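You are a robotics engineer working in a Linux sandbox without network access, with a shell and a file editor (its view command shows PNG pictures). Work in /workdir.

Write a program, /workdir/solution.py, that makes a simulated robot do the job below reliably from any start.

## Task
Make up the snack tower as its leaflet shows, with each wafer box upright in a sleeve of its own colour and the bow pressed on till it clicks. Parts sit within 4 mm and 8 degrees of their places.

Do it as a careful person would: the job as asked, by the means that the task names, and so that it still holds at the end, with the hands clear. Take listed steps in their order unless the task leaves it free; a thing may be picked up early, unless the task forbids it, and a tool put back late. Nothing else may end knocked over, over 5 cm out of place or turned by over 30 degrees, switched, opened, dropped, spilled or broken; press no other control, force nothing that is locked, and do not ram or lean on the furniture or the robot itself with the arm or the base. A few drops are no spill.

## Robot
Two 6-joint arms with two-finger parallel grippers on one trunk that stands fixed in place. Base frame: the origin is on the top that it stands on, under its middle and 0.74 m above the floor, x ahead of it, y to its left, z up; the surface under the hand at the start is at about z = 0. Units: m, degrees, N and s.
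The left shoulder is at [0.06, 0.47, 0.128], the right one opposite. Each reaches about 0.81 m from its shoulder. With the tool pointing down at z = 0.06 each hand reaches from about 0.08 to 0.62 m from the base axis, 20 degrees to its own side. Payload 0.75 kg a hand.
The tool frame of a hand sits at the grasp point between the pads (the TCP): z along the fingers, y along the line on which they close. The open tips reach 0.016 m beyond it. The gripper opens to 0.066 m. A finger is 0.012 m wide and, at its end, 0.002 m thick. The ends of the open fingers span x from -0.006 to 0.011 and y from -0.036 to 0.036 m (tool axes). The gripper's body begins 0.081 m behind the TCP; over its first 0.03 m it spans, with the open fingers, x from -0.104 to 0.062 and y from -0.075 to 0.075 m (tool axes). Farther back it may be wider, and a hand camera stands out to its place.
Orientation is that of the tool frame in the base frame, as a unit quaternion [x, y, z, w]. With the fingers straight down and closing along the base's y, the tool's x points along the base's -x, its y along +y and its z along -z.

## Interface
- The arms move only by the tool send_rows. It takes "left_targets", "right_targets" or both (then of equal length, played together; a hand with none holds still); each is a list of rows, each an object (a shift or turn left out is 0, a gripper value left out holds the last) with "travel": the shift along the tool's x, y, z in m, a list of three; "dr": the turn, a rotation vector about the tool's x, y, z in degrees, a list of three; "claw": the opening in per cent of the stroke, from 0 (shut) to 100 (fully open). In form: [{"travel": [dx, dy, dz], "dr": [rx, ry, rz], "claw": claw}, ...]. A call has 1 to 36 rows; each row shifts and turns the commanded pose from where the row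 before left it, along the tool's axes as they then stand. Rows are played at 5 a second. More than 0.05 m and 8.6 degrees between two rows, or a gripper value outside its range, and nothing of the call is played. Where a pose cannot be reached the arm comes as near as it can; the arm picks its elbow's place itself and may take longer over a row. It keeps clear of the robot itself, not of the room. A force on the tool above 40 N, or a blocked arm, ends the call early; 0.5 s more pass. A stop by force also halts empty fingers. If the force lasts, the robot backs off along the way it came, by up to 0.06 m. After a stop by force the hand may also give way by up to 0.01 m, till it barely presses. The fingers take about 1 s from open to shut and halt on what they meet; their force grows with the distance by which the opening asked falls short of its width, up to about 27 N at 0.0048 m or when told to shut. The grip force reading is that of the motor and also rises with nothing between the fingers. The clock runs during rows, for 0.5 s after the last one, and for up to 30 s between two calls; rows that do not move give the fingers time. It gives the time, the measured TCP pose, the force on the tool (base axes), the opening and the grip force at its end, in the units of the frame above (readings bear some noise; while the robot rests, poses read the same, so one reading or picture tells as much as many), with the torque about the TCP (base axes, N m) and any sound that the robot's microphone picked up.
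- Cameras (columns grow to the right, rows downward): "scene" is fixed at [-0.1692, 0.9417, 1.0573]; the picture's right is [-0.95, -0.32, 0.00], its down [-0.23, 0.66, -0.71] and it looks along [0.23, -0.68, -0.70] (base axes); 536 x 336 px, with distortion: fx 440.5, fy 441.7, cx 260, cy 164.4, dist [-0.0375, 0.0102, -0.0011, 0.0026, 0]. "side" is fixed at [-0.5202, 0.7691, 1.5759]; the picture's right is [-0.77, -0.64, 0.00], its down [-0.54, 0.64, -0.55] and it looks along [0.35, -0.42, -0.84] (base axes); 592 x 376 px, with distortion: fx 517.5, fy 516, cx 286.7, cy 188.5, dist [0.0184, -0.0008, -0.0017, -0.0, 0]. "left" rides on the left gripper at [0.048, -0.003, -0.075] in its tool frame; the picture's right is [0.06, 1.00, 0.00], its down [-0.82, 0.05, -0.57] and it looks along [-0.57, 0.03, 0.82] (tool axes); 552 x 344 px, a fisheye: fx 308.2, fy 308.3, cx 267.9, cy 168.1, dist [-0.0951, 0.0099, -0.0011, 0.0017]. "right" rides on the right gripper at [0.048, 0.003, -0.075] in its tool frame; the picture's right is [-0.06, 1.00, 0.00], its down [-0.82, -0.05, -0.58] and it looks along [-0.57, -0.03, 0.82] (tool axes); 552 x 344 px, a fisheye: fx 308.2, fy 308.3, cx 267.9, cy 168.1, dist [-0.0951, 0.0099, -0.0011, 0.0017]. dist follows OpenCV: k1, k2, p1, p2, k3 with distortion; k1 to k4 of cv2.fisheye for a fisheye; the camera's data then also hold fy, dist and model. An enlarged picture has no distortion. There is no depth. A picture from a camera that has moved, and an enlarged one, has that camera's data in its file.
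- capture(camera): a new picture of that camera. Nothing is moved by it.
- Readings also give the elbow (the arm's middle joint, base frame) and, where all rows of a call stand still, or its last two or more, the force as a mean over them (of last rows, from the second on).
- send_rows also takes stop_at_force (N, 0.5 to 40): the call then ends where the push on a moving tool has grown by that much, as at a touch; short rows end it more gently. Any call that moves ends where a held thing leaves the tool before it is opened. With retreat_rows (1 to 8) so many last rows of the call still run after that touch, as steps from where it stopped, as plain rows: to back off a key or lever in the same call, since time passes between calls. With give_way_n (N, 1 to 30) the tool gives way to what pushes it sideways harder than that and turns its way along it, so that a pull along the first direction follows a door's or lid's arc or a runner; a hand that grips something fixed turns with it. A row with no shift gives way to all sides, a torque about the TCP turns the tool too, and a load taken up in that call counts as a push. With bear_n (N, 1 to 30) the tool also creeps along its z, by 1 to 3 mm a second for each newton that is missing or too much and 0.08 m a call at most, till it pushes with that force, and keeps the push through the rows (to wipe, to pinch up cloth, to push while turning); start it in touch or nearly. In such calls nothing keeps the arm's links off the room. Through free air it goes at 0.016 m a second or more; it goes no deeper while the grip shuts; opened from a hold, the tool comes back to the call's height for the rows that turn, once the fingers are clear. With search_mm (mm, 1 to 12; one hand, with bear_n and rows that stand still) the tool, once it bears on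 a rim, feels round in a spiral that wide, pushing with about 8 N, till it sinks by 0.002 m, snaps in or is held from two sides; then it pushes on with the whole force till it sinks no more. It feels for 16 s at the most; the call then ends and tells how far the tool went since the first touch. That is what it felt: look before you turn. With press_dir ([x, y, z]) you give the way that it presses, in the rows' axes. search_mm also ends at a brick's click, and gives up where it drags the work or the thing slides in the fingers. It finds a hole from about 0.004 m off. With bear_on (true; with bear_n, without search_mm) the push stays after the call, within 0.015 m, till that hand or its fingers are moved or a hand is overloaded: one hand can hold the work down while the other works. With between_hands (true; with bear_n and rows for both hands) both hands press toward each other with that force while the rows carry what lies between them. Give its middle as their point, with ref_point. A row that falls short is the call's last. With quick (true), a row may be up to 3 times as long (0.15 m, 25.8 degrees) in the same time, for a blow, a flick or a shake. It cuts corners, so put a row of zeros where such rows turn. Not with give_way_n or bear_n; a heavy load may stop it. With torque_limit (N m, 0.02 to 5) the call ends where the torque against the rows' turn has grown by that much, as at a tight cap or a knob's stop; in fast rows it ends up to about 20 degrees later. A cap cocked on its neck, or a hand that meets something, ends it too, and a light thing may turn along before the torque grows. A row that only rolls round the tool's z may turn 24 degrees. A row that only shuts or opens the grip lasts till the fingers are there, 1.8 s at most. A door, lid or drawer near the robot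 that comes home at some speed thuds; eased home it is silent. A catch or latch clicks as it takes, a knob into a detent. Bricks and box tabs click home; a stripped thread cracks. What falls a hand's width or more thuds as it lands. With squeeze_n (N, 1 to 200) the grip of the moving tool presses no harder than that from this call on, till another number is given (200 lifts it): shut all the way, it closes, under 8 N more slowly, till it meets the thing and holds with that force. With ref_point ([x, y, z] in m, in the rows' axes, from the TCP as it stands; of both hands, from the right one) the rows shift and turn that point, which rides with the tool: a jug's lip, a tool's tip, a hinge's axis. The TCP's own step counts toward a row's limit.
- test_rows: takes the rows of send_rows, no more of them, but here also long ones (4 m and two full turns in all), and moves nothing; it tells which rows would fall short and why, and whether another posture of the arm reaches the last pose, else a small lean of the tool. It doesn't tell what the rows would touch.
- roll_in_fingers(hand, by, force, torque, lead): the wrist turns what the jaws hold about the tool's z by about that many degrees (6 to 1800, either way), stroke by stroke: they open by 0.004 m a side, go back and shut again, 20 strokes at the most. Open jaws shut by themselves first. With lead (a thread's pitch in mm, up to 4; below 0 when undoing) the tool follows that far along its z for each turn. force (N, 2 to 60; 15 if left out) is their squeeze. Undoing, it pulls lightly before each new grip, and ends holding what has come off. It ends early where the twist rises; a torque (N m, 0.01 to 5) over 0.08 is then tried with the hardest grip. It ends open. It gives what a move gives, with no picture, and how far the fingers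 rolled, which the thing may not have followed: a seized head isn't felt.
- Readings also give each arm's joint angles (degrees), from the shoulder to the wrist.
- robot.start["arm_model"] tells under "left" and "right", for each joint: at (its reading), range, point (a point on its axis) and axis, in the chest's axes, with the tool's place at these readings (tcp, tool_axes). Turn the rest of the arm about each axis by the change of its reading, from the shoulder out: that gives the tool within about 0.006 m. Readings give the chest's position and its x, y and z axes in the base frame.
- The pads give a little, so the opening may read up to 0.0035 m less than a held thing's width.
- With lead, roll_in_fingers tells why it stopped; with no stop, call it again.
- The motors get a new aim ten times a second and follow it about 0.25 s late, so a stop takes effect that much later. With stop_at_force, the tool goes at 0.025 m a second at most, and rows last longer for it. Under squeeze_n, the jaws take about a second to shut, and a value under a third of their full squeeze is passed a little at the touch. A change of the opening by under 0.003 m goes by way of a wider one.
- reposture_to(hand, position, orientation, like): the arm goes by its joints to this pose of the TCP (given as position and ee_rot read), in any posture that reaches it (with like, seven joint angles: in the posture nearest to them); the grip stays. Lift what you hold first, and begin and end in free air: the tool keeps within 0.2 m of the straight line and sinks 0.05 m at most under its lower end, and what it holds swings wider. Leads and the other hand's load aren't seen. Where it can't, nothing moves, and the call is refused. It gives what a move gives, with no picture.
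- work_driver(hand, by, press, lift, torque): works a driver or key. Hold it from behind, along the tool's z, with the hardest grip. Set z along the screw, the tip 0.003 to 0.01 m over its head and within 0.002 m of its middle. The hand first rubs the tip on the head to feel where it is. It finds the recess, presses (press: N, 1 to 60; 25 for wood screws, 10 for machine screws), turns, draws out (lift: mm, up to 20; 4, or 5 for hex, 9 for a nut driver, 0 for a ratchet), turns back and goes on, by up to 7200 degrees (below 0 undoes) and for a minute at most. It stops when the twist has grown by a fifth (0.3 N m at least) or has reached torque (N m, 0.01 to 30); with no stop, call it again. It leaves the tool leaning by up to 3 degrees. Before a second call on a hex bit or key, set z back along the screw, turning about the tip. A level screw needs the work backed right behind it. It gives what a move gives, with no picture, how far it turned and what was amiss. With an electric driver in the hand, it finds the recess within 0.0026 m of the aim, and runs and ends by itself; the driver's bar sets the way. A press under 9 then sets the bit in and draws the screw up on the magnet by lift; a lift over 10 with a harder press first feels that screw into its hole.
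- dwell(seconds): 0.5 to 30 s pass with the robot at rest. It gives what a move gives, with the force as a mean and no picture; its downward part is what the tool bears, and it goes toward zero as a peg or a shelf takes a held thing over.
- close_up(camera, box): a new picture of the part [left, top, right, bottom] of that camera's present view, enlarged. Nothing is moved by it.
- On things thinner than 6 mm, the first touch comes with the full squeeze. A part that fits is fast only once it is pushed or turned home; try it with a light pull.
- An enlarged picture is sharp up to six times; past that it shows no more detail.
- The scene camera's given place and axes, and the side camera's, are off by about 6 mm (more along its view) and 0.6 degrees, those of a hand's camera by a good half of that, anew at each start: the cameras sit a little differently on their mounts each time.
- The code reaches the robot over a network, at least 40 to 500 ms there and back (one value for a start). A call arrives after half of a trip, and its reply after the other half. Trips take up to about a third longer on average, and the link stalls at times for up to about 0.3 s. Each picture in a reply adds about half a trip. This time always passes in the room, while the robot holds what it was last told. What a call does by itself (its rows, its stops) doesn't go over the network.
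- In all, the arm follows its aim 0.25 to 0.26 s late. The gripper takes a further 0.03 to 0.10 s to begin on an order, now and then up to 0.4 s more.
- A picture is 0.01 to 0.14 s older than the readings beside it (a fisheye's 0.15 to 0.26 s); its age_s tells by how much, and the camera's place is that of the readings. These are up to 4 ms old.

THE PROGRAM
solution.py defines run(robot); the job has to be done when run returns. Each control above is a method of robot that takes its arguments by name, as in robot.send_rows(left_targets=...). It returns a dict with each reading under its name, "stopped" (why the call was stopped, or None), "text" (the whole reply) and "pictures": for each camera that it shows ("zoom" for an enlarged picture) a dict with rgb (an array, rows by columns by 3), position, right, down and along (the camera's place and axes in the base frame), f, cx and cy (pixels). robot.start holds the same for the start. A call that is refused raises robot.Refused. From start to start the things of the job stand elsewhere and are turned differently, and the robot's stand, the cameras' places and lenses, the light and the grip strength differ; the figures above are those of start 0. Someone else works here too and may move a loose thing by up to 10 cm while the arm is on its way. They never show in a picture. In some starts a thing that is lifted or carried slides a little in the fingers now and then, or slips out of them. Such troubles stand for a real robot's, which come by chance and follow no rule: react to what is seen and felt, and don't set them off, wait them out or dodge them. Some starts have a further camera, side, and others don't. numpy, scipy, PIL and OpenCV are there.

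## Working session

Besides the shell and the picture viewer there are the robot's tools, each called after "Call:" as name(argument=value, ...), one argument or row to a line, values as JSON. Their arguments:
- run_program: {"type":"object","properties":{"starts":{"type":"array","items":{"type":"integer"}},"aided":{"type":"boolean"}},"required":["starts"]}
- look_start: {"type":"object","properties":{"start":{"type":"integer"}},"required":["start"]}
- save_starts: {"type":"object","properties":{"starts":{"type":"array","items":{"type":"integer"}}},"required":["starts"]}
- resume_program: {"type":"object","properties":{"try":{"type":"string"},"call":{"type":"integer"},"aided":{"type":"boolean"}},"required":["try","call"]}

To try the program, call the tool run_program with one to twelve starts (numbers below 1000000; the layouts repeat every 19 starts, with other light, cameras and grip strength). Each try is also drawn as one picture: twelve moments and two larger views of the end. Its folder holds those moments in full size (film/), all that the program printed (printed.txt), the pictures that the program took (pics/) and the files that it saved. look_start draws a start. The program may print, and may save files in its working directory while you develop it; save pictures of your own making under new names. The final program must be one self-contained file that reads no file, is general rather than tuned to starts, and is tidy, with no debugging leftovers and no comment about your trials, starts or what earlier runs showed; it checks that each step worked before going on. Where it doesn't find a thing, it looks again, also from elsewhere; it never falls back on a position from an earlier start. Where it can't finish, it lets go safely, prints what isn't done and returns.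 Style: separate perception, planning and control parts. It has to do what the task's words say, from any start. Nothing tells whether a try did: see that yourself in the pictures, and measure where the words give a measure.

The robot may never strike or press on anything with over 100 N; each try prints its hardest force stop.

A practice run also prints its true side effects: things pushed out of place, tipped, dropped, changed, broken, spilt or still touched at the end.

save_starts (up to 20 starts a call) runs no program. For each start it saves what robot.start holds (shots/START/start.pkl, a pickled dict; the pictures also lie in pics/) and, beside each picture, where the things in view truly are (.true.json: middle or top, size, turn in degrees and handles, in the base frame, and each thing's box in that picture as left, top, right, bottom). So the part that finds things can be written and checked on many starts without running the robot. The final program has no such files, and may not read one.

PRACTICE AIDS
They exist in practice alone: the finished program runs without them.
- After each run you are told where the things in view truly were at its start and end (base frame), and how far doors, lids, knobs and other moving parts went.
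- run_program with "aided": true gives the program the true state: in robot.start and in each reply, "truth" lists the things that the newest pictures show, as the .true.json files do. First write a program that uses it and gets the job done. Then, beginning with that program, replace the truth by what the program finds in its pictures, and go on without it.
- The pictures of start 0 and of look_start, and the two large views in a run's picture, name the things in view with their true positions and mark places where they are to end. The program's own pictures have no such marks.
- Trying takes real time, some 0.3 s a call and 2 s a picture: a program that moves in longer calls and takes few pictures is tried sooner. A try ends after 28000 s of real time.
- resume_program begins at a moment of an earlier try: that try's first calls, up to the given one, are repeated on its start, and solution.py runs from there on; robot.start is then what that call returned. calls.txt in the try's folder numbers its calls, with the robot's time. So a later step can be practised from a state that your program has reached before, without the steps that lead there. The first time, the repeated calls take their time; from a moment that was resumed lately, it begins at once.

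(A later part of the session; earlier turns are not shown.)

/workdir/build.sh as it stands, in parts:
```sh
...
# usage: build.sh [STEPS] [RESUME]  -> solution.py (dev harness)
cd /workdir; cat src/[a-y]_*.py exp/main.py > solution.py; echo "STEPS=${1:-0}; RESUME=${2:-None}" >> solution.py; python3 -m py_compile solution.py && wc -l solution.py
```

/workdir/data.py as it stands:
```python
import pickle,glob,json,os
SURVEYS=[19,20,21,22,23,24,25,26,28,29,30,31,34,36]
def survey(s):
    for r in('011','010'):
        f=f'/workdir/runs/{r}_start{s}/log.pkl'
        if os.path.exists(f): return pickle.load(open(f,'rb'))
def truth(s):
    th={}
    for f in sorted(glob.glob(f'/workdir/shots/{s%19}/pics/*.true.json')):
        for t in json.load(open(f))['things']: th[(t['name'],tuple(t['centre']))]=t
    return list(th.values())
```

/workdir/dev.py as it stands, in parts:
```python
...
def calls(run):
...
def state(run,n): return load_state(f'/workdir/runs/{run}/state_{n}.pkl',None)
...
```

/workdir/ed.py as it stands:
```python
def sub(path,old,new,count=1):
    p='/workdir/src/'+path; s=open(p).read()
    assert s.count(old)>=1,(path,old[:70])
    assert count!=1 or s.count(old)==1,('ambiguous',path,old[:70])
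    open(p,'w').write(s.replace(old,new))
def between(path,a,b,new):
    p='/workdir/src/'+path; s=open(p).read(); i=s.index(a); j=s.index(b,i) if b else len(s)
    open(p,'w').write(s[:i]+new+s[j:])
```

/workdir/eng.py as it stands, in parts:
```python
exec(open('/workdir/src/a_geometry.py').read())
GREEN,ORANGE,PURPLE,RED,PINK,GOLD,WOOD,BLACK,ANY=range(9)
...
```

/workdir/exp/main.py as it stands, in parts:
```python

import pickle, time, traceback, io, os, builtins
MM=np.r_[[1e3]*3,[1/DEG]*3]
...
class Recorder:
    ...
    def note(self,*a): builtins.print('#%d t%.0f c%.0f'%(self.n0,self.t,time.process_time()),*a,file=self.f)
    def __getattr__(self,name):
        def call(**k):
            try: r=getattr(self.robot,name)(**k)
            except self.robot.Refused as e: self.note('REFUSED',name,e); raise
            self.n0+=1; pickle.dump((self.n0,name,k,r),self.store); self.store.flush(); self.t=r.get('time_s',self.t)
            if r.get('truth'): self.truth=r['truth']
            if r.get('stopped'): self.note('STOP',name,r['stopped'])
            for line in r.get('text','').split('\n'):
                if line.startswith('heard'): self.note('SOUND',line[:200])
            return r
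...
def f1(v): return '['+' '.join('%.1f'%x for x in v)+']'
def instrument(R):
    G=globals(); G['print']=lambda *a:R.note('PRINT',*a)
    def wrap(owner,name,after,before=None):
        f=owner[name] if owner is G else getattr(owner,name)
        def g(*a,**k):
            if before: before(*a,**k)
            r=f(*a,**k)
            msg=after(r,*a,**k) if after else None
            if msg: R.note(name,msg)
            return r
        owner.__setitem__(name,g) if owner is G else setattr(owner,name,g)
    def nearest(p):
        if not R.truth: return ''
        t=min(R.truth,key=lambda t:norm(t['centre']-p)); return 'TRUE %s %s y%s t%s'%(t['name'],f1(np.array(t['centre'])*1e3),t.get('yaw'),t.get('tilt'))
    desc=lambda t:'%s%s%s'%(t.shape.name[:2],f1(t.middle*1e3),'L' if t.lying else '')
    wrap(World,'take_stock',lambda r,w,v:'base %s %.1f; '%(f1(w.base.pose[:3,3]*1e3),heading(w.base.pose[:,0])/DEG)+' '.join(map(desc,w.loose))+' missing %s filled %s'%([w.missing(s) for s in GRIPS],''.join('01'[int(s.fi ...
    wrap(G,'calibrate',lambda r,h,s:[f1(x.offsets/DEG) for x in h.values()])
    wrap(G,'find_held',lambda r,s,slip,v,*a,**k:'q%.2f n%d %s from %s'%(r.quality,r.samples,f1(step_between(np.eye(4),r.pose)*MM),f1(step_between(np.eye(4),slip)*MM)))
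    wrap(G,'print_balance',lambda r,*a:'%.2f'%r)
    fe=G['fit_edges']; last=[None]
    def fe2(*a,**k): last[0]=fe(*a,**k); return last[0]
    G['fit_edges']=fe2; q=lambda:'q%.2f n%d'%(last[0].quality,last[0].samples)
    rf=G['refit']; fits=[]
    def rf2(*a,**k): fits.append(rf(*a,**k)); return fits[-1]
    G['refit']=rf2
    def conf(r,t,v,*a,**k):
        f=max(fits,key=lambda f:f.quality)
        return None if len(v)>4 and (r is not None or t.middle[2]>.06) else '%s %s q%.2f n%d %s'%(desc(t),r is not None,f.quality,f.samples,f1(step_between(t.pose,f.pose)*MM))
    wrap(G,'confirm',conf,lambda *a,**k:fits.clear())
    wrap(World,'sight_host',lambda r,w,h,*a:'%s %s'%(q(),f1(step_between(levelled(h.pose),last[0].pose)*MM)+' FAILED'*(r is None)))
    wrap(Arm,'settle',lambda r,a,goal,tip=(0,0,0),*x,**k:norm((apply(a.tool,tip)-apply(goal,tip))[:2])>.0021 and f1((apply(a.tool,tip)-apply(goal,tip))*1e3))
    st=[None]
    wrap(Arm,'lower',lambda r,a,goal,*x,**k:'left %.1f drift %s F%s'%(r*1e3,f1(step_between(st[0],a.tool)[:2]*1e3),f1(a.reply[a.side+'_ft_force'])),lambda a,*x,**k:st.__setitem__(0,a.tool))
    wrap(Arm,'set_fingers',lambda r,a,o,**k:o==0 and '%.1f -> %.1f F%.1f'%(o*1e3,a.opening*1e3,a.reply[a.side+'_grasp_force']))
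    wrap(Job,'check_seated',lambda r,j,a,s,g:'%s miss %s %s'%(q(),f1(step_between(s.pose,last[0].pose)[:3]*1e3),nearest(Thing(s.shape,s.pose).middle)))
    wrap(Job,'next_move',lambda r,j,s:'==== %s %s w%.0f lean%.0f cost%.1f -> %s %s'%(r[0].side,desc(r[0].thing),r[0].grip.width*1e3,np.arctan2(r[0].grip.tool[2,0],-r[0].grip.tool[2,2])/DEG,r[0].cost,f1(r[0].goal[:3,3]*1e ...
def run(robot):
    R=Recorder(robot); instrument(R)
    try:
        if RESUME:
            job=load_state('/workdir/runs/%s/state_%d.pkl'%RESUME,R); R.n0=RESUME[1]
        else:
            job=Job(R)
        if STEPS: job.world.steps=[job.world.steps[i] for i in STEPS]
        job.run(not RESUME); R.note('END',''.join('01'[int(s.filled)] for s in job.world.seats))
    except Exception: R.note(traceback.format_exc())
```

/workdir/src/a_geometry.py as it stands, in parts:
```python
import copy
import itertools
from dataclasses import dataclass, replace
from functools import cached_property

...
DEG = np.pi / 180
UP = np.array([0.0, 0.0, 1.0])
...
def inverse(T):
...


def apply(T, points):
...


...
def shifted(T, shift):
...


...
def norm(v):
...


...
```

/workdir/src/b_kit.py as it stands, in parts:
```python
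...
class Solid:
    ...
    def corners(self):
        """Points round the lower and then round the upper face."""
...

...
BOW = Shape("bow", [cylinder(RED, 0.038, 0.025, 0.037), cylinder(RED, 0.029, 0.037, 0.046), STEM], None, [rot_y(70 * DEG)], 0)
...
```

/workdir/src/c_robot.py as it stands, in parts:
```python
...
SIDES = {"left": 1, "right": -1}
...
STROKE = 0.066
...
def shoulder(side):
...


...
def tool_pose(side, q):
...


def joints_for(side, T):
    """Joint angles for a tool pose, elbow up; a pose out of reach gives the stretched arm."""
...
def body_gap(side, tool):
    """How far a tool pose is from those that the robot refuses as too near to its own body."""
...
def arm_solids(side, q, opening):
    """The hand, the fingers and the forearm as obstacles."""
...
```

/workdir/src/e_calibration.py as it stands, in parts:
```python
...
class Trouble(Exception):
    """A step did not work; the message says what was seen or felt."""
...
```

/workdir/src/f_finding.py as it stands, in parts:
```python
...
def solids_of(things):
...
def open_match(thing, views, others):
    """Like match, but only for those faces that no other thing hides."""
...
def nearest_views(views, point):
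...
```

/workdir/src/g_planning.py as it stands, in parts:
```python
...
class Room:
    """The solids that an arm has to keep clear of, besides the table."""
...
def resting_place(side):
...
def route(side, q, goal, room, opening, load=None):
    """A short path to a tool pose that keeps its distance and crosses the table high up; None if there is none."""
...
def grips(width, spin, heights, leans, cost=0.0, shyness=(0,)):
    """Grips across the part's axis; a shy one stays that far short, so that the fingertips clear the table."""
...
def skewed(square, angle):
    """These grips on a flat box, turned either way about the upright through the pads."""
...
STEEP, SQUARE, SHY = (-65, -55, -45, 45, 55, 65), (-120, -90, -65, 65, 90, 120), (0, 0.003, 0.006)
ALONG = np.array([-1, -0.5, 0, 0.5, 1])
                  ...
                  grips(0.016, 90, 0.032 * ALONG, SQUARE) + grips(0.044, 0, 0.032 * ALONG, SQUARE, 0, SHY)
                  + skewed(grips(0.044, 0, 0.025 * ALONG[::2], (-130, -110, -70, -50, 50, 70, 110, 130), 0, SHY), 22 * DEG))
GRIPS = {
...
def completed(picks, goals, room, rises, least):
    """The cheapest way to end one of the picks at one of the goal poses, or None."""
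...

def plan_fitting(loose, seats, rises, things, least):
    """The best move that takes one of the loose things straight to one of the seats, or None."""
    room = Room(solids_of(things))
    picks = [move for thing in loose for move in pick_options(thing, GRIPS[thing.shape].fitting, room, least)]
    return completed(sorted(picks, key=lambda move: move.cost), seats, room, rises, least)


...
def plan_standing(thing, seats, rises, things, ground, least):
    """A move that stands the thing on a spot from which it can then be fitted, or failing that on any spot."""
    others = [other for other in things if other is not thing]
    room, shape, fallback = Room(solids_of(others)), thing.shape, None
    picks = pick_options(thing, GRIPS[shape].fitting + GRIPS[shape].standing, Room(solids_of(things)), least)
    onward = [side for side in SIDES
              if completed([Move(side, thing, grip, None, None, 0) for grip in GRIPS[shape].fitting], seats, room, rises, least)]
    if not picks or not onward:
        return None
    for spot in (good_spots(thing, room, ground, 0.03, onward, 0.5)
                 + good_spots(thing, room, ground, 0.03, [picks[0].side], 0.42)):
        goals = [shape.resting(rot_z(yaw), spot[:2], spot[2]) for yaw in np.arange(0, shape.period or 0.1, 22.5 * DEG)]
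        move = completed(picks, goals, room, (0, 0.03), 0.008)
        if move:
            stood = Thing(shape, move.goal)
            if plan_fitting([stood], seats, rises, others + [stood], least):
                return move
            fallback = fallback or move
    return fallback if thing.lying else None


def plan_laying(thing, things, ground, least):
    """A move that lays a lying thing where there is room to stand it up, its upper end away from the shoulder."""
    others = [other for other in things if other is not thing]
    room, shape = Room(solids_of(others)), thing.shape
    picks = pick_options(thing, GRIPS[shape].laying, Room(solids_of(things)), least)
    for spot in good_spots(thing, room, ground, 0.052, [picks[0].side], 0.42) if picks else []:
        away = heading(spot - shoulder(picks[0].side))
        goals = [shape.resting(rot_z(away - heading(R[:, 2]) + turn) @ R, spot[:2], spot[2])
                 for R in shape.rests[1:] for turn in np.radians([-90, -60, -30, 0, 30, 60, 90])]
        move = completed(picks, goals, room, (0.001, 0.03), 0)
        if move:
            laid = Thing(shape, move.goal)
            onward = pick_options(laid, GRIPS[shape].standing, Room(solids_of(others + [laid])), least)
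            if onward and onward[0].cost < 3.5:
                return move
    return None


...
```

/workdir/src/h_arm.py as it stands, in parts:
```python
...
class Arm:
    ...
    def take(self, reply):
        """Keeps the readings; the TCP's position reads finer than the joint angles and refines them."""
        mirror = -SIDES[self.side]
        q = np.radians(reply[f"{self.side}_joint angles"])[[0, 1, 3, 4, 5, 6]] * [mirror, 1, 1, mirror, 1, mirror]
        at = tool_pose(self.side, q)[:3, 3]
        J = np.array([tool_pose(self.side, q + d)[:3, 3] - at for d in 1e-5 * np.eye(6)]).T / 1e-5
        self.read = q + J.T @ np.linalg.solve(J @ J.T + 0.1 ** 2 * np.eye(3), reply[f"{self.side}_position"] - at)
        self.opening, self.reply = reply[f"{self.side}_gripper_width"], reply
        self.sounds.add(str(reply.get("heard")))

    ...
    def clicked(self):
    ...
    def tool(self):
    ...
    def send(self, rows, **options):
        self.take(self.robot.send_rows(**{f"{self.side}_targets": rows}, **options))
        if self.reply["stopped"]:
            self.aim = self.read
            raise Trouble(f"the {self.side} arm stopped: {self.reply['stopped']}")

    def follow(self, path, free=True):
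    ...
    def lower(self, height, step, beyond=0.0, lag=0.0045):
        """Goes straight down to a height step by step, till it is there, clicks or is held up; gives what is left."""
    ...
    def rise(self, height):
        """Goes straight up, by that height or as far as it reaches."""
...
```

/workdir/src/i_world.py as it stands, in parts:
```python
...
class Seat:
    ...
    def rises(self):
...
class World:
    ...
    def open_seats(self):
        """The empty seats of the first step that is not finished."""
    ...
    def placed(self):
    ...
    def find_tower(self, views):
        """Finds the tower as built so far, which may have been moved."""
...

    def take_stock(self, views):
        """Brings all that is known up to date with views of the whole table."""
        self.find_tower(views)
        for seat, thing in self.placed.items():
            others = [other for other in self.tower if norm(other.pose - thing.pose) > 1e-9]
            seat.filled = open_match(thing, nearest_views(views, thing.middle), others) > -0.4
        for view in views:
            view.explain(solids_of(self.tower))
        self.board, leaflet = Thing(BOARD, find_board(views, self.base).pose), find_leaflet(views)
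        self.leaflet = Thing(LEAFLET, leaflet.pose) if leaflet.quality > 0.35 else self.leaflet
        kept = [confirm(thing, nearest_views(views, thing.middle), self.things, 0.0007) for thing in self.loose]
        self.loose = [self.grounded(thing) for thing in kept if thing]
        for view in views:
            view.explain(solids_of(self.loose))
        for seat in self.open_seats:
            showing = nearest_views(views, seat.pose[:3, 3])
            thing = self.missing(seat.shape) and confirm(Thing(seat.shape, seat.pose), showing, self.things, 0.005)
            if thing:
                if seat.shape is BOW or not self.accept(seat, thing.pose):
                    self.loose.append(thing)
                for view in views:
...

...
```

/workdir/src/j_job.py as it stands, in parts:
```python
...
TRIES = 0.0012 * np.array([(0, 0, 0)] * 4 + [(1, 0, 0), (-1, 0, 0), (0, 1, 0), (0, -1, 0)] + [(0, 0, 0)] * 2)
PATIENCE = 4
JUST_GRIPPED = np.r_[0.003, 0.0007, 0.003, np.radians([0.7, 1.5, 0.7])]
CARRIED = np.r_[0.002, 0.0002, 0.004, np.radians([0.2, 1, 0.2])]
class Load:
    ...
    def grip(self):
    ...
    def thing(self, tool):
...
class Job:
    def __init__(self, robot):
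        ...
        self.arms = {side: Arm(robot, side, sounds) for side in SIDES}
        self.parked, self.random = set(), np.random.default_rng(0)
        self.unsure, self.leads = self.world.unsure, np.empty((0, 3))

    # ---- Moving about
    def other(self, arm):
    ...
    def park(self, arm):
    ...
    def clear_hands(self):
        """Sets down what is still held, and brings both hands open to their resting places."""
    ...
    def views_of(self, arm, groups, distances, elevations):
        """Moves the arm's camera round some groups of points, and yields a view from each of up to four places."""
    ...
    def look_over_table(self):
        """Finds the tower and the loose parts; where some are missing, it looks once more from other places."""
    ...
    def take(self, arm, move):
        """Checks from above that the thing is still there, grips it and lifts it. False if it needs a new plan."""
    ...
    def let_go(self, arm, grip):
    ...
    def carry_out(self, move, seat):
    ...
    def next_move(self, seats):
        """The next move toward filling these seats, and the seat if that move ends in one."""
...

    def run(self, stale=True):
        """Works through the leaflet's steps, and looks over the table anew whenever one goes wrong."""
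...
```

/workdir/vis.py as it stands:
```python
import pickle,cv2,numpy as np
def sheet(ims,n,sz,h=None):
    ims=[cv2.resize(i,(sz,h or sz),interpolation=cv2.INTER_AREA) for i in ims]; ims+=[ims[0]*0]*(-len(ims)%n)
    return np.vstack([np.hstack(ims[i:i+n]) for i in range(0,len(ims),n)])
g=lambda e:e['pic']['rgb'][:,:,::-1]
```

```bash
cd /workdir; export OMP_NUM_THREADS=1 OPENBLAS_NUM_THREADS=1; python3 - <<'EOF'
from ed import *
sub('g_planning.py','''def plan_fitting(loose, seats''','''def passable(move, others):
    """Whether the arm finds a way to carry the thing past the others and the other arm at rest."""
    idle = next(side for side in SIDES if side != move.side)
    room = Room(solids_of(others) + arm_solids(idle, joints_for(idle, resting_place(idle)), STROKE))
    start, goal = (shifted(T @ move.grip.tool, UP * 0.03) for T in (move.start, move.goal))
    load = apply(inverse(move.grip.tool), np.concatenate([move.thing.shape.corners, move.thing.shape.points]))
    return route(move.side, joints_for(move.side, start), goal, room, move.grip.width, load) is not None


def plan_fitting(loose, seats''')
sub('g_planning.py','''        move = completed(picks, goals, room, (0, 0.03), 0.008)
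        if move:''','''        move = completed(picks, goals, room, (0, 0.03), 0.008)
        if move and passable(move, others):''')
sub('g_planning.py','''            if onward and onward[0].cost < 3.5:''','''            if onward and onward[0].cost < 3.5 and passable(move, others):''')
sub('g_planning.py','''skewed(grips(0.044, 0, 0.025 * ALONG[::2], (-130, -110, -70, -50, 50, 70, 110, 130), 0, SHY), 22 * DEG))''','''skewed(grips(0.044, 0, [-0.034, 0.034], (-130, -120, -110, -70, -60, -50, 50, 60, 70, 110, 120, 130), 0, (0.002, 0.005, 0.008)), 25 * DEG))''')
EOF
(python3 t_plan.py tR  11 30 48  > /tmp/p1.txt 2>&1 &  python3 t_plan.py r 100 101 102 103 104 105 106 107 108 > /tmp/p2.txt 2>&1; wait); cat /tmp/p1.txt /tmp/p2.txt
```

```text
11 70s grL_3.9 grL_5.5 grL^4.4 grL^4.4
30 52s orL_3.8 grL_5.5 orL^4.4 grL^4.4
48 51s grL^4.3 orL^4.8 tuR^4.0 tuR>1.0
100 18s orL_3.6 orL^4.3 tuR^3.4
101 23s grL^2.3 orL^3.3 grL_3.6 grL^4.4
102 18s orL^2.3 orL_5.0 orL^4.3 tuR^3.9
103 18s grL_4.0 orL^2.6 orL_3.6 grL^4.4 orR^4.9 tuR=3.6
104 11s 
105 27s grL^4.0 orL^4.4 orL_3.3 orL^4.2 tuR^3.8 tuR>0.8
106 13s tuR^3.6
107 15s orL^2.3 grL^2.9 orL^2.6
108 8s grL^4.3
```

```bash
cd /workdir; export OMP_NUM_THREADS=1 OPENBLAS_NUM_THREADS=1; python3 - <<'EOF'
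from ed import *
sub('a_geometry.py','import itertools\n','import itertools\nfrom contextlib import suppress\n')
sub('i_world.py','''    def take_stock(self, views):
        """Brings all that is known up to date with views of the whole table."""
        self.find_tower(views)
        for seat, thing in self.placed.items():
            others = [other for other in self.tower if norm(other.pose - thing.pose) > 1e-9]
            seat.filled = open_match(thing, nearest_views(views, thing.middle), others) > -0.4
''','''    def review_tower(self, views):
        """Finds the tower, and empties the seats whose parts do not show; the bow is fast once it has clicked."""
        self.find_tower(views)
        for seat, thing in self.placed.items():
            others = [other for other in self.tower if norm(other.pose - thing.pose) > 1e-9]
            seat.filled = seat.shape is BOW or open_match(thing, nearest_views(views, thing.middle), others) > -0.4

    def take_stock(self, views):
        """Brings all that is known up to date with views of the whole table."""
        self.review_tower(views)
''')
sub('h_arm.py','''        self.take(self.robot.send_rows(**{f"{self.side}_targets": rows}, **options))
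        if self.reply["stopped"]:
            self.aim = self.read
            raise Trouble(f"the {self.side} arm stopped: {self.reply['stopped']}")
''','''        try:
            reply = self.robot.send_rows(**{f"{self.side}_targets": rows}, **options)
        except self.robot.Refused as refusal:
            raise Trouble(f"the {self.side} arm refused a move: {refusal}") from refusal
        self.take(reply)
        if reply["stopped"]:
            self.aim = self.read
            raise Trouble(f"the {self.side} arm stopped: {reply['stopped']}")
''')
sub('h_arm.py','''self.opening, self.reply = reply[f"{self.side}_gripper_width"], reply''','''self.opening = reply[f"{self.side}_gripper_width"]''')
between('j_job.py','    def run(self, stale=True):',None,'''    def check_tower(self):
        """Looks at the finished tower from both sides."""
        groups, views = [np.concatenate([apply(thing.pose, thing.shape.corners[::4]) for thing in self.world.tower])], []
        for arm in self.arms.values():
            views += itertools.islice(self.views_of(arm, groups, (0.3, 0.35), (35, 50)), 2)
            self.park(arm)
        self.world.review_tower(views)

    def step(self):
        """Does the next thing: a look over the table if that is due, else a move, else the last check."""
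        if self.look_due:
            self.look_over_table()
            self.look_due = False
        elif self.world.open_seats:
            move, seat = self.next_move(self.world.open_seats)
            try:
                self.carry_out(move, seat)
            except Trouble:
                move.grip.cost += DISTRUST
                raise
        else:
            self.clear_hands()
            self.checked = True
            self.check_tower()
            if self.world.open_seats:
                raise Trouble(f"a {self.world.open_seats[0].shape.name} has left its place")

    def work(self):
        """Works through the leaflet's steps, and looks over the table anew whenever one goes wrong."""
        troubles, steps, most = 0, 0, 0
        while troubles < PATIENCE and steps < 6 * PATIENCE and (self.world.open_seats or not self.checked):
            try:
                self.step()
            except (Trouble, ValueError) as trouble:
                print(f"Looking again: {trouble}.")
                troubles, self.look_due = troubles + 1, True
            steps += 1
            if len(self.world.placed) > most:
                troubles, steps, most = 0, 0, len(self.world.placed)

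    def leave(self):
        """Ends with empty hands; one that finds no way lets its part down where it is, and rises."""
        with suppress(Trouble):
            return self.clear_hands()
        for arm in self.arms.values():
            with suppress(Trouble):
                if arm.load:
                    arm.lower(arm.tool[2, 3] - apply(arm.tool, arm.load.points)[:, 2].min(), 0.004)
                    self.let_go(arm, arm.load.grip)
                arm.rise(max(0.0, 0.3 - arm.tool[2, 3]))


def run(robot):
    job = Job(robot)
    job.work()
    job.leave()
    left_over = [seat.shape.name for seat in job.world.seats if not seat.filled]
    print("Not in place: " + ", ".join(left_over) + "." if left_over else "The tower is made up.")
''')
sub('j_job.py','''        self.parked, self.random = set(), np.random.default_rng(0)
''','''        self.parked, self.random = set(), np.random.default_rng(0)
        self.look_due, self.checked = True, False
''')
sub('j_job.py','PATIENCE = 4\n','''# How many troubles in a row end the job, and how much costlier a grip counts after one.
PATIENCE, DISTRUST = 5, 0.6
''')
s=open('exp/main.py').read()
s=s.replace("""        job.run(not RESUME); R.note""","""        job.look_due=not RESUME; job.checked=False
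        for T in (job.world.base.pose,job.world.tier.pose): u,_,vt=np.linalg.svd(T[:3,:3]); T[:3,:3]=u@vt
        job.work(); job.leave(); R.note""")
s=s.replace("""self.t=r.get('time_s',self.t)""","""self.t=r.get('time_s',self.t); self.last=r""")
s=s.replace("a.reply[a.side+'_ft_force']","R.last[a.side+'_ft_force']").replace("a.reply[a.side+'_grasp_force']","R.last[a.side+'_grasp_force']")
s=s.replace("""    wrap(G,'calibrate',""","""    om=G['open_match']; oms=[]
    def om2(*a): oms.append(om(*a)); return oms[-1]
    G['open_match']=om2
    wrap(World,'review_tower',lambda r,w,v:'%s %s'%(q(),' '.join('%.2f'%x for x in oms)),lambda *a:oms.clear())
    wrap(G,'calibrate',""")
s=s.replace("G=globals(); G['print']=lambda *a:R.note('PRINT',*a)","G=globals(); G['print']=lambda *a:R.note('PRINT',*a,'' if sys.exc_info()[0] in(None,Trouble) else traceback.format_exc())").replace("import pickle, time,","import sys, pickle, time,")
open('exp/main.py','w').write(s)
EOF
./build.sh 0 "('016_start42',337)"
```

```text
2206 solution.py
```

Call:
resume_program(
  try="016_start42",
  call=337,
  aided=true,
)

```text
start 42: the program ran to its end; ended at 1552 s after 426 calls; force stops 0; side effects: none; picture: runs/018_start42/film.png
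truly, at the start (base frame, m): tower base middle [0.188, -0.007, 0.073], turned -103.0 degrees; wafer box middle [0.257, 0.269, 0.057], turned -155.0 degrees; wafer box middle [0.351, -0.008, 0.057], turned 99.0 degrees; wafer box middle [0.162, 0.157, 0.057], turned 80.0 degrees; wafer box middle [0.338, 0.22, 0.057], turned 58.0 degrees; wafer box middle [0.396, -0.117, 0.057], turned -154.0 degrees; wafer box middle [0.446, 0.175, 0.057], turned 79.0 degrees; upper tier middle [0.364, -0.26, 0.046], turned -90.0 degrees; sweet tube middle [0.078, -0.18, 0.038], turned 117.0 degrees; sweet tube middle [0.076, -0.269, 0.038], turned -66.0 degrees; sweet tube middle [0.415, -0.066, 0.047], turned -68.0 degrees; sweet tube middle [0.118, -0.359, 0.038], turned -166.0 degrees; ribbon bow middle [0.267, 0.155, 0.033], turned 12.0 degrees; tower kit board middle [0.309, -0.035, 0.011], turned -90.0 degrees; tower leaflet middle [0.579, -0.026, 0.133], turned -91.0 degrees; yellow duster middle [0.365, 0.435, 0.014]
truly, at the end (base frame, m): tower base middle [0.188, -0.007, 0.073], turned -103.0 degrees; wafer box middle [0.126, 0.006, 0.065], turned -103.0 degrees; wafer box middle [0.144, -0.054, 0.065], turned 138.0 degrees; wafer box middle [0.231, 0.039, 0.065], turned -43.0 degrees; wafer box middle [0.25, -0.021, 0.065], turned -102.0 degrees; wafer box middle [0.207, -0.068, 0.065], turned 17.0 degrees; wafer box middle [0.169, 0.054, 0.065], turned 18.0 degrees; upper tier middle [0.188, -0.007, 0.156], turned 79.0 degrees; sweet tube middle [0.214, -0.046, 0.162], turned -69.0 degrees; sweet tube middle [0.149, -0.033, 0.162], turned 68.0 degrees; sweet tube middle [0.227, 0.019, 0.162], turned 96.0 degrees; sweet tube middle [0.161, 0.032, 0.162], turned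 77.0 degrees; ribbon bow middle [0.188, -0.007, 0.205], turned -29.0 degrees; yellow duster middle [0.365, 0.435, 0.014]; red dishcloth middle [0.398, -0.514, 0.019]
```

```bash
cd /workdir; cut -c1-170 runs/018_start42/log.txt
```

```text
#337 t0 c3 next_move ==== right tu[80.5 -180.6 38.0] w22 lean0 cost0.6 -> [216.9 -46.3 164.2] seat
#340 t639 c4 confirm tu[80.5 -180.6 38.0] True q0.62 n49 [1.2 -1.3 -1.4 0.3 -0.1 0.0]
#344 t644 c4 lower left 1.0 drift [-0.1 0.8] F[-0.7 1.0 3.1]
#347 t649 c4 set_fingers 0.0 -> 20.8 F9.8
#349 t651 c4 find_held q0.60 n29 [-2.8 -0.3 0.8 0.6 0.7 -0.0] from [-0.8 0.0 -0.3 0.0 -0.2 0.0]
#351 t659 c5 sight_host q0.68 n69 [-2.0 -0.0 -0.9 0.2 0.1 0.6]
#351 t659 c5 find_held q0.62 n29 [-3.4 -0.3 1.4 0.6 1.0 -0.0] from [-2.8 -0.3 0.8 0.6 0.7 -0.0]
#353 t662 c5 sight_host q0.64 n69 [0.3 -0.0 0.5 0.2 0.4 -0.5]
#353 t662 c6 find_held q0.46 n25 [-1.8 -0.0 -0.1 0.5 1.6 -0.0] from [-3.4 -0.3 1.4 0.6 1.0 -0.0]
#361 t672 c6 lower left -2.1 drift [-0.5 -0.1] F[1.9 5.4 2.8]
#362 t672 c6 find_held q0.79 n5 [-1.3 -0.0 -0.7 0.5 1.5 -0.0] from [-1.8 -0.0 -0.1 0.5 1.6 -0.0]
#365 t676 c6 sight_host q0.58 n72 [-0.4 -0.0 -0.3 0.1 0.3 -0.1]
#365 t676 c6 check_seated q0.64 n42 miss [-0.3 -0.4 -2.5] TRUE sweet tube [213.0 -47.0 162.0] y-71.0 t0
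#365 t676 c7 next_move ==== right tu[419.5 -65.7 47.0] w22 lean-9 cost0.8 -> [164.7 33.3 164.1] seat
#368 t684 c8 confirm tu[419.5 -65.7 47.0] True q0.57 n48 [-2.3 0.6 -2.4 0.3 0.0 0.0]
#372 t689 c8 lower left 0.8 drift [-0.5 -0.4] F[1.7 2.0 3.3]
#374 t692 c8 set_fingers 0.0 -> 21.2 F9.5
#376 t694 c8 find_held q0.53 n31 [-1.3 -0.0 -0.3 -0.4 0.7 0.1] from [0.3 0.0 -0.0 0.0 0.1 0.0]
#378 t700 c9 sight_host q0.69 n53 [2.7 -2.8 0.7 0.5 0.1 -0.4] FAILED
#378 t700 c9 find_held q0.57 n32 [-3.3 -0.1 1.7 -0.4 2.2 0.1] from [-1.3 -0.0 -0.3 -0.4 0.7 0.1]
#381 t707 c10 sight_host q0.52 n205 [-1.2 0.3 0.5 -0.3 0.4 -0.5]
#383 t713 c12 sight_host q0.55 n193 [-0.7 1.9 -1.1 0.3 0.3 -0.6]
#383 t713 c12 find_held q0.58 n56 [-4.2 -0.8 -0.4 -0.9 0.8 0.1] from [-3.3 -0.1 1.7 -0.4 2.2 0.1]
#385 t717 c13 sight_host q0.76 n29 [0.8 0.1 1.9 0.0 -0.0 0.4] FAILED
#385 t717 c13 find_held q0.49 n24 [-2.8 -0.4 1.0 -0.9 3.1 0.2] from [-1.6 -0.6 1.3 -0.9 0.8 0.1]
#388 t722 c15 sight_host q0.59 n190 [-2.1 4.2 0.2 0.1 0.2 -0.6]
#391 t737 c17 sight_host q0.63 n135 [-3.1 -0.9 4.3 -0.9 0.3 -0.6]
#391 t737 c17 find_held q0.61 n61 [0.6 -2.3 0.7 -1.7 0.6 0.3] from [-2.8 -0.4 1.0 -0.9 3.1 0.2]
#406 t757 c17 lower left -2.1 drift [0.8 1.3] F[1.4 5.2 4.0]
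#407 t757 c18 find_held q0.30 n6 [-1.6 -1.5 -0.3 -1.8 0.8 0.3] from [0.2 -1.5 0.3 -1.7 0.6 0.3]
#412 t771 c18 sight_host q0.75 n31 [1.2 -0.5 1.5 0.0 -0.0 0.0] FAILED
#412 t771 c18 PRINT Looking again: the upper tier does not show where it was. 
#453 t868 c36 review_tower q0.05 n1370 0.92 0.56 0.90 0.88 0.83 0.97 0.76 0.92 0.80
#453 t868 c40 take_stock base [190.8 -6.7 9.4] -102.4; tu[122.3 -362.1 38.0] tu[167.4 32.1 160.1] missing [0, 0, 0, 0, 0] filled 111111111100
#453 t868 c42 next_move ==== left tu[167.4 32.1 160.1] w22 lean0 cost0.6 -> [231.0 18.6 164.2] seat
#456 t887 c42 confirm tu[167.4 32.1 160.1] True q0.64 n40 [-1.6 2.5 0.8 -0.2 0.4 -0.0]
#462 t895 c42 lower left 1.7 drift [2.8 -0.8] F[2.4 -11.1 2.6]
#465 t899 c42 set_fingers 0.0 -> 21.6 F9.5
#467 t901 c43 find_held q0.37 n30 [-1.0 -0.1 -1.7 0.5 -0.3 -0.0] from [-0.6 0.0 -0.5 0.0 -0.2 0.0]
#469 t906 c43 sight_host q0.76 n67 [-2.1 -0.3 -0.2 -0.1 0.0 -0.6]
#469 t906 c43 find_held q0.57 n31 [-1.7 0.1 0.7 0.4 0.2 0.0] from [-1.0 -0.1 -1.7 0.5 -0.3 -0.0]
#471 t908 c44 sight_host q0.66 n68 [-0.7 0.2 -0.2 -0.1 0.2 0.2]
#471 t908 c44 find_held q0.51 n28 [-1.2 0.1 0.2 0.4 0.7 0.0] from [-1.7 0.1 0.7 0.4 0.2 0.0]
#482 t922 c44 lower left -0.2 drift [-1.0 1.6] F[1.2 -5.4 7.3]
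#483 t922 c44 find_held q0.53 n10 [-1.5 0.1 2.8 0.4 1.0 0.0] from [-1.2 0.1 0.2 0.4 0.7 0.0]
#486 t927 c44 sight_host q0.59 n77 [-0.4 -0.3 -0.4 0.0 -0.1 2.3]
#486 t927 c44 check_seated q0.58 n43 miss [-0.0 0.5 -2.2] TRUE sweet tube [226.0 19.0 162.0] y96.0 t0
#486 t927 c45 next_move ==== right tu[122.3 -362.1 38.0] w22 lean9 cost1.6 -> [162.4 31.3 163.0] seat
#490 t938 c46 confirm tu[122.3 -362.1 38.0] True q0.53 n49 [0.0 0.6 -1.8 -0.1 0.0 0.0]
#492 t941 c46 lower left 28.5 drift [-0.1 -0.1] F[-0.1 -1.7 3.4]
#493 t943 c46 PRINT Looking again: the fingers were held up above the tube. 
#534 t1032 c70 review_tower q0.06 n1005 0.89 0.83 0.87 0.88 0.81 0.92 0.56 0.80 0.75 0.87
#534 t1032 c74 take_stock base [188.2 -5.8 8.4] -100.8; tu[121.4 -361.3 38.0] missing [0, 0, 0, 0, 0] filled 111111111110
#534 t1032 c75 next_move ==== right tu[121.4 -361.3 38.0] w22 lean9 cost1.5 -> [162.8 32.8 162.1] seat
#537 t1056 c76 confirm tu[121.4 -361.3 38.0] True q0.52 n49 [0.9 0.1 -2.2 -0.0 0.1 0.0]
#546 t1066 c76 lower left 30.7 drift [0.0 -0.1] F[-1.3 -0.5 2.1]
#547 t1069 c76 PRINT Looking again: the fingers were held up above the tube. 
#588 t1158 c91 review_tower q0.44 n3647 0.81 0.80 0.79 0.92 0.76 0.95 0.78 0.93 0.82 0.84
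#588 t1158 c95 take_stock base [189.0 -6.6 9.1] -101.0; tu[122.1 -360.8 38.0] missing [0, 0, 0, 0, 0] filled 111111111110
#588 t1158 c96 next_move ==== right tu[122.1 -360.8 38.0] w22 lean17 cost1.6 -> [163.3 33.0 162.5] seat
#591 t1173 c96 confirm tu[122.1 -360.8 38.0] True q0.72 n48 [0.4 0.5 -2.3 1.0 -0.3 1.6]
#595 t1178 c96 lower left 29.5 drift [-0.1 -0.2] F[1.7 3.1 2.6]
#596 t1180 c96 PRINT Looking again: the fingers were held up above the tube. 
#637 t1268 c114 review_tower q0.37 n3283 0.81 0.63 0.80 0.86 0.57 0.88 0.82 0.94 0.88 0.89
#637 t1268 c118 take_stock base [190.4 -7.6 7.8] -103.0; tu[121.7 -361.3 38.0] missing [0, 0, 0, 0, 0] filled 111111111110
#637 t1268 c118 next_move ==== right tu[121.7 -361.3 38.0] w22 lean9 cost2.1 -> [166.5 32.1 161.4] seat
#640 t1286 c119 confirm tu[121.7 -361.3 38.0] True q0.51 n49 [0.6 0.3 -1.9 0.1 0.1 0.0]
#648 t1296 c119 settle [-2.1 0.3 2.2]
#649 t1297 c119 lower left 30.0 drift [-0.2 -0.1] F[-0.4 -2.3 2.5]
#650 t1299 c119 PRINT Looking again: the fingers were held up above the tube. 
#691 t1387 c140 review_tower q0.45 n3396 0.80 0.60 0.96 0.92 0.68 0.97 0.77 0.88 0.88 0.86
#691 t1387 c146 take_stock base [189.2 -6.1 8.2] -102.0; tu[120.6 -360.0 38.0] missing [0, 0, 0, 0, 0] filled 111111111110
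#691 t1387 c147 next_move ==== right tu[120.6 -360.0 38.0] w22 lean9 cost2.1 -> [164.7 32.9 162.0] seat
#694 t1406 c148 confirm tu[120.6 -360.0 38.0] True q0.53 n49 [1.8 -1.3 -2.1 -0.1 -0.0 -0.0]
#698 t1411 c148 lower left -0.1 drift [0.6 1.5] F[-0.4 -1.2 4.2]
#700 t1414 c148 settle [-0.1 2.3 -0.4]
#701 t1416 c148 set_fingers 0.0 -> 21.1 F9.7
#703 t1418 c149 find_held q0.51 n32 [2.2 0.1 -1.5 0.5 -0.3 0.1] from [1.6 0.0 -0.4 0.0 -0.1 0.0]
#705 t1425 c149 sight_host q0.55 n149 [-2.5 1.2 2.3 -0.4 0.2 1.5]
#705 t1425 c150 find_held q0.65 n20 [1.8 0.1 -1.2 0.5 -0.4 0.1] from [2.2 0.1 -1.5 0.5 -0.3 0.1]
#707 t1428 c150 sight_host q0.67 n55 [-0.2 -0.7 -0.2 0.3 0.1 -0.4] FAILED
#707 t1428 c151 find_held q0.51 n32 [2.0 0.0 -1.5 0.5 -0.4 0.1] from [1.8 0.1 -1.2 0.5 -0.4 0.1]
#710 t1437 c153 sight_host q0.58 n185 [-0.6 0.7 -4.7 0.3 0.2 -0.6]
#712 t1447 c155 sight_host q0.60 n128 [-2.1 -4.0 1.6 -1.0 0.2 -1.0]
#712 t1447 c156 find_held q0.51 n62 [4.2 1.2 -0.7 1.5 -1.3 0.3] from [2.0 0.0 -1.5 0.5 -0.4 0.1]
#721 t1458 c156 sight_host q0.68 n55 [-0.4 -0.2 -0.2 0.2 0.2 0.0] FAILED
#721 t1458 c156 find_held q0.31 n33 [1.7 1.2 -1.6 1.6 -0.8 0.3] from [3.3 1.4 -1.3 1.5 -1.3 0.3]
#724 t1463 c159 sight_host q0.62 n130 [-3.0 -3.0 0.3 -0.9 0.4 -0.4]
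#726 t1471 c161 sight_host q0.66 n143 [1.0 0.1 -0.8 -0.2 0.3 0.0]
#726 t1471 c161 find_held q0.49 n61 [4.1 2.4 -7.2 0.6 -1.7 0.2] from [1.7 1.2 -1.6 1.6 -0.8 0.3]
#737 t1485 c161 lower left 1.9 drift [-0.7 2.2] F[1.1 6.0 13.1]
#738 t1485 c162 find_held q0.53 n24 [2.7 0.0 -2.1 0.6 -2.9 0.2] from [2.9 -0.1 -1.5 0.6 -1.7 0.2]
#742 t1494 c162 sight_host q0.56 n90 [1.2 0.7 4.5 0.5 0.2 -0.4]
#742 t1494 c162 check_seated q0.65 n43 miss [-0.2 -0.3 -2.0] TRUE sweet tube [161.0 32.0 162.0] y77.0 t0
#759 t1543 c173 review_tower q0.40 n1925 0.53 0.74 0.59 0.91 0.41 0.48 0.83 0.90 0.87 0.89 0.92
#763 t1552 c173 END 111111111111
```

View /workdir/runs/018_start42/film.png

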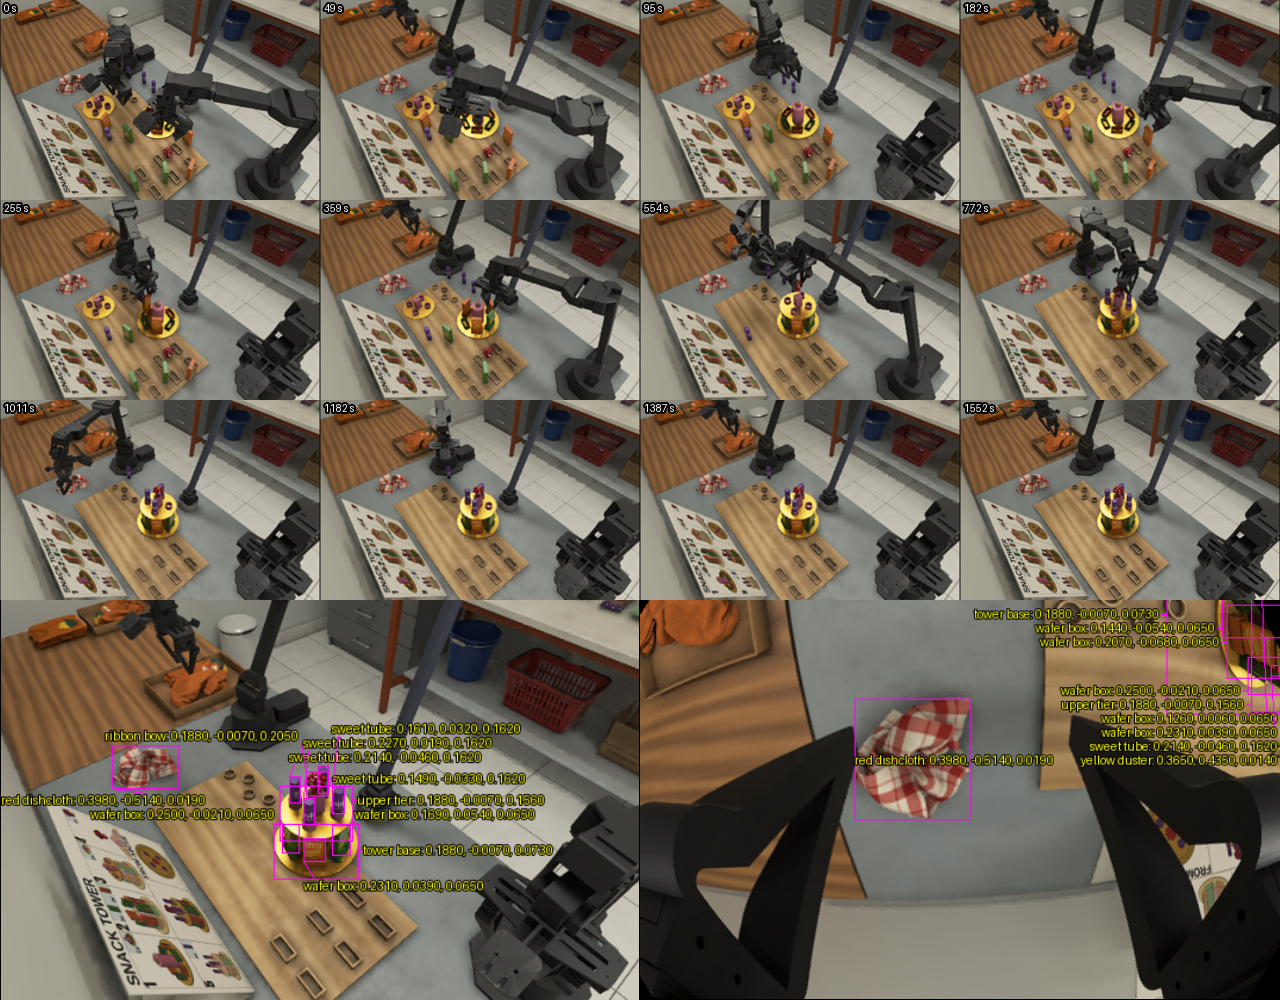

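```bash
cd /workdir; export OMP_NUM_THREADS=1 OPENBLAS_NUM_THREADS=1; python3 - <<'EOF'
exec(open('dev.py').read())
C=calls('018_start42'); job=state('018_start42',486); a=job.arms['right']
for n in list(range(489,494))+list(range(543,548))+list(range(593,597))+list(range(694,700)):
    name,k,r=C[n]
    if name!='send_rows': print(n,name); continue
    a.take(r); rows=k['right_targets']; tr=np.sum([x['travel'] for x in rows],0)
    T=tool_pose('right',a.read)
    print(n,len(rows),f1(tr*1e3),'pos',f1(np.array(r['right_position'])*1e3),'q',f1(a.read/DEG),'gap read %.1f true %.1f'%(body_gap('right',T)*1e3,body_gap('right',a.tool)*1e3),[l[:150] for l in r['text'].split('\n') if 'short' in l or 'body' in l or 'reach' in l])
print(C[492][2]['text'])
EOF
```

```text
489 2 [0.0 0.0 0.0] pos [114.6 -358.3 124.8] q [57.9 -35.4 142.2 3.7 84.4 1.1] gap read 31.7 true 34.3 []
490 capture
491 3 [-5.0 -0.1 23.6] pos [115.0 -357.4 102.4] q [58.1 -33.5 145.6 3.8 78.8 1.1] gap read 18.0 true 20.9 []
492 2 [-1.8 -2.2 8.9] pos [114.9 -357.5 102.2] q [58.1 -33.5 145.7 3.8 78.8 1.1] gap read 17.8 true 20.7 ["right hand out of reach, approached as far as the arm can: row 1 (row 1: the arm would meet the robot's body; short by 0.009 m and 0.0 degrees)"]
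493 8 [5.9 4.2 -60.1] pos [114.1 -356.1 155.7] q [58.1 -37.5 137.2 4.1 90.5 1.0] gap read 54.3 true 56.6 []
543 2 [-0.0 -0.6 0.1] pos [112.3 -357.1 100.5] q [58.5 -33.6 146.1 4.2 78.4 1.8] gap read 16.1 true 18.9 []
544 2 [-0.0 -0.6 0.1] pos [112.3 -357.2 100.4] q [58.5 -33.6 146.1 4.2 78.4 1.8] gap read 15.9 true 18.7 []
545 2 [-0.0 -0.6 0.1] pos [112.2 -357.3 100.3] q [58.5 -33.5 146.1 4.2 78.4 1.8] gap read 15.8 true 18.6 []
546 2 [-0.2 3.1 7.5] pos [112.2 -357.4 100.2] q [58.5 -33.5 146.1 4.2 78.4 1.8] gap read 15.7 true 18.5 ["right hand out of reach, approached as far as the arm can: row 1 (row 1: the arm would meet the robot's body; short by 0.007 m and 1.0 degrees)"]
547 8 [4.8 4.5 -63.1] pos [114.2 -353.5 156.6] q [58.8 -37.9 137.1 4.0 89.8 1.9] gap read 55.9 true 58.3 []
593 2 [-0.3 -0.8 -0.1] pos [113.7 -354.9 100.0] q [58.9 -26.9 143.2 3.9 81.4 0.7] gap read 22.9 true 25.6 []
594 2 [-0.2 -1.6 1.3] pos [115.2 -356.7 99.0] q [58.0 -26.9 143.4 3.9 81.3 -0.3] gap read 21.7 true 24.4 []
595 2 [-1.9 -1.0 10.4] pos [115.1 -356.9 98.9] q [58.0 -26.9 143.4 3.9 81.3 -0.3] gap read 21.4 true 24.1 ["right hand out of reach, approached as far as the arm can: row 1 (row 1: the arm would meet the robot's body; short by 0.011 m and 1.0 degrees)"]
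596 8 [13.5 4.4 -60.6] pos [116.0 -355.8 156.0] q [57.6 -32.3 135.1 4.0 93.7 -0.2] gap read 58.7 true 60.8 []
694 capture
695 3 [-4.0 -5.4 23.1] pos [113.2 -355.5 101.0] q [59.0 -33.7 145.9 3.9 78.0 0.5] gap read 17.5 true 20.4 []
696 2 [-2.0 1.8 9.3] pos [113.3 -353.6 91.7] q [59.4 -32.3 147.0 3.9 75.5 0.7] gap read 13.6 true 16.6 []
697 2 [-1.7 -1.4 9.0] pos [113.6 -353.6 82.5] q [59.5 -31.1 148.3 3.9 73.2 0.7] gap read 8.9 true 12.1 []
698 2 [-1.6 -0.9 9.0] pos [114.3 -354.2 73.3] q [59.1 -29.9 149.5 3.9 70.8 0.8] gap read 4.2 true 7.6 []
699 2 [1.8 -2.0 -2.9] pos [114.6 -354.5 73.1] q [58.9 -29.9 149.6 3.9 70.7 0.7] gap read 4.0 true 7.3 []
time_s: 941.1
left_position: [0.2411, 0.4447, 0.3004]
left_ee_rot: [0.027, 0.999, -0.018, -0.002]
left_ft_force: [2.8, -0.8, 1.6]
left_torque: [0.0, -0.11, 0.01]
left_gripper_width: 0.0302
left_grasp_force: 0.0
left_joint angles: [5.7, -31.3, 0.0, 104.9, 2.2, 106.5, 3.1]
left_elbow: [-0.0447, 0.4822, 0.4145]
right_position: [0.1149, -0.3575, 0.1022]
right_ee_rot: [-0.466, 0.879, -0.019, -0.097]
right_ft_force: [-0.1, -1.7, 3.4]
right_torque: [-0.17, 0.11, 0.07]
right_gripper_width: 0.0381
right_grasp_force: 0.1
right_joint angles: [58.1, -33.5, 0.0, 145.6, 3.8, 78.7, 1.1]
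right_elbow: [-0.0009, -0.5656, 0.4095]
right hand out of reach, approached as far as the arm can: row 1 (row 1: the arm would meet the robot's body; short by 0.009 m and 0.0 degrees)
right joints allow a turn about the tool's z of: [170.0, -170.0]
chest position: [0.0, 0.0001, 0.1279]
chest axes: [[1.0, 0.0, 0.0], [0.0, 1.0, 0.0], [0.0, 0.0, 1.0]]
```

```bash
cd /workdir; export OMP_NUM_THREADS=1 OPENBLAS_NUM_THREADS=1; ls runs | tail -5; python3 - <<'EOF'
exec(open('dev.py').read())
D=pickle.load(open(glob.glob('runs/017*/body.pkl')[0],'rb'))
rows=[]
for q,c,t in D:
    T=tool_pose('right',q); bad='body' in t
    tip=apply(T,[0,0,0])-shoulder('right')*[1,1,0]
    rows.append((body_gap('right',T),bad,np.hypot(*tip[:2]),tip[2],(q[1]+q[2]+q[4])/DEG-180,t))
print(len(rows),sum(r[1] for r in rows))
for r in sorted(rows):
    if (r[1] and r[0]>-.003) or (not r[1] and (r[0]<.002 or r[2]<.135)): print('%.1f %s r%.0f z%.0f lean%.0f'%(r[0]*1e3,r[1],r[2]*1e3,r[3]*1e3,r[4]))
print([r[5] for r in rows if r[1]][3])
print(C if 0 else '')
EOF
```

```text
016_start44
016_start50
016_start56
017_start4
018_start42
420 55
-9.2 False r505 z35 lean-2
-9.1 False r110 z102 lean-7
-7.5 False r174 z58 lean-4
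-6.3 False r180 z67 lean1
-3.5 False r103 z120 lean0
-2.9 True r135 z104 lean9
-2.5 True r423 z128 lean-5
-2.2 True r140 z81 lean3
-1.9 True r119 z97 lean-1
-1.2 True r407 z30 lean-2
-0.6 False r436 z103 lean-13
-0.5 True r118 z140 lean25
0.3 False r506 z84 lean4
0.4 False r110 z107 lean-1
0.6 True r105 z97 lean14
0.7 False r105 z114 lean6
1.3 True r128 z71 lean9
1.6 True r100 z143 lean-6
1.7 False r140 z127 lean15
1.8 False r159 z120 lean14
1.9 False r94 z120 lean4
4.4 False r135 z117 lean-1
7.4 True r499 z169 lean3
7.5 False r124 z122 lean1
9.0 True r140 z103 lean11
10.1 False r117 z108 lean5
10.3 False r102 z125 lean1
11.5 False r133 z61 lean19
12.4 True r150 z83 lean25
12.6 False r120 z105 lean37
15.3 True r155 z73 lean27
16.1 True r400 z38 lean7
17.4 False r131 z96 lean8
19.0 False r128 z120 lean-4
21.0 False r121 z128 lean6
23.0 True r96 z170 lean8
23.2 False r97 z143 lean6
23.3 False r103 z170 lean12
25.8 False r109 z165 lean3
26.3 False r106 z151 lean10
30.0 False r111 z155 lean21
34.5 False r96 z158 lean10
36.1 False r122 z157 lean2
36.2 False r123 z121 lean26
36.6 False r95 z159 lean7
38.0 False r101 z158 lean6
39.6 False r128 z151 lean-7
40.0 False r127 z137 lean7
40.1 False r132 z138 lean3
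41.6 False r135 z133 lean6
41.6 False r115 z155 lean3
43.2 False r122 z160 lean-5
44.0 True r331 z86 lean10
44.6 False r96 z180 lean-10
47.9 False r93 z176 lean3
51.8 False r118 z174 lean0
52.7 False r124 z169 lean0
53.5 False r114 z177 lean0
53.5 True r354 z96 lean11
55.7 False r125 z173 lean-7
57.1 False r114 z179 lean-3
59.0 False r106 z190 lean-9
60.6 True r324 z167 lean17
61.0 False r112 z175 lean18
62.0 False r91 z197 lean-5
62.1 False r125 z179 lean0
62.7 False r115 z185 lean-3
69.7 False r101 z193 lean7
70.4 False r119 z193 lean0
72.8 False r134 z192 lean-2
80.6 False r124 z197 lean-1
right hand would fall short: row 5, 6 (row 5: the arm would meet the robot's body; short by 0.018 m and 7.0 degrees; no clear posture reaches the last pose from here)
```

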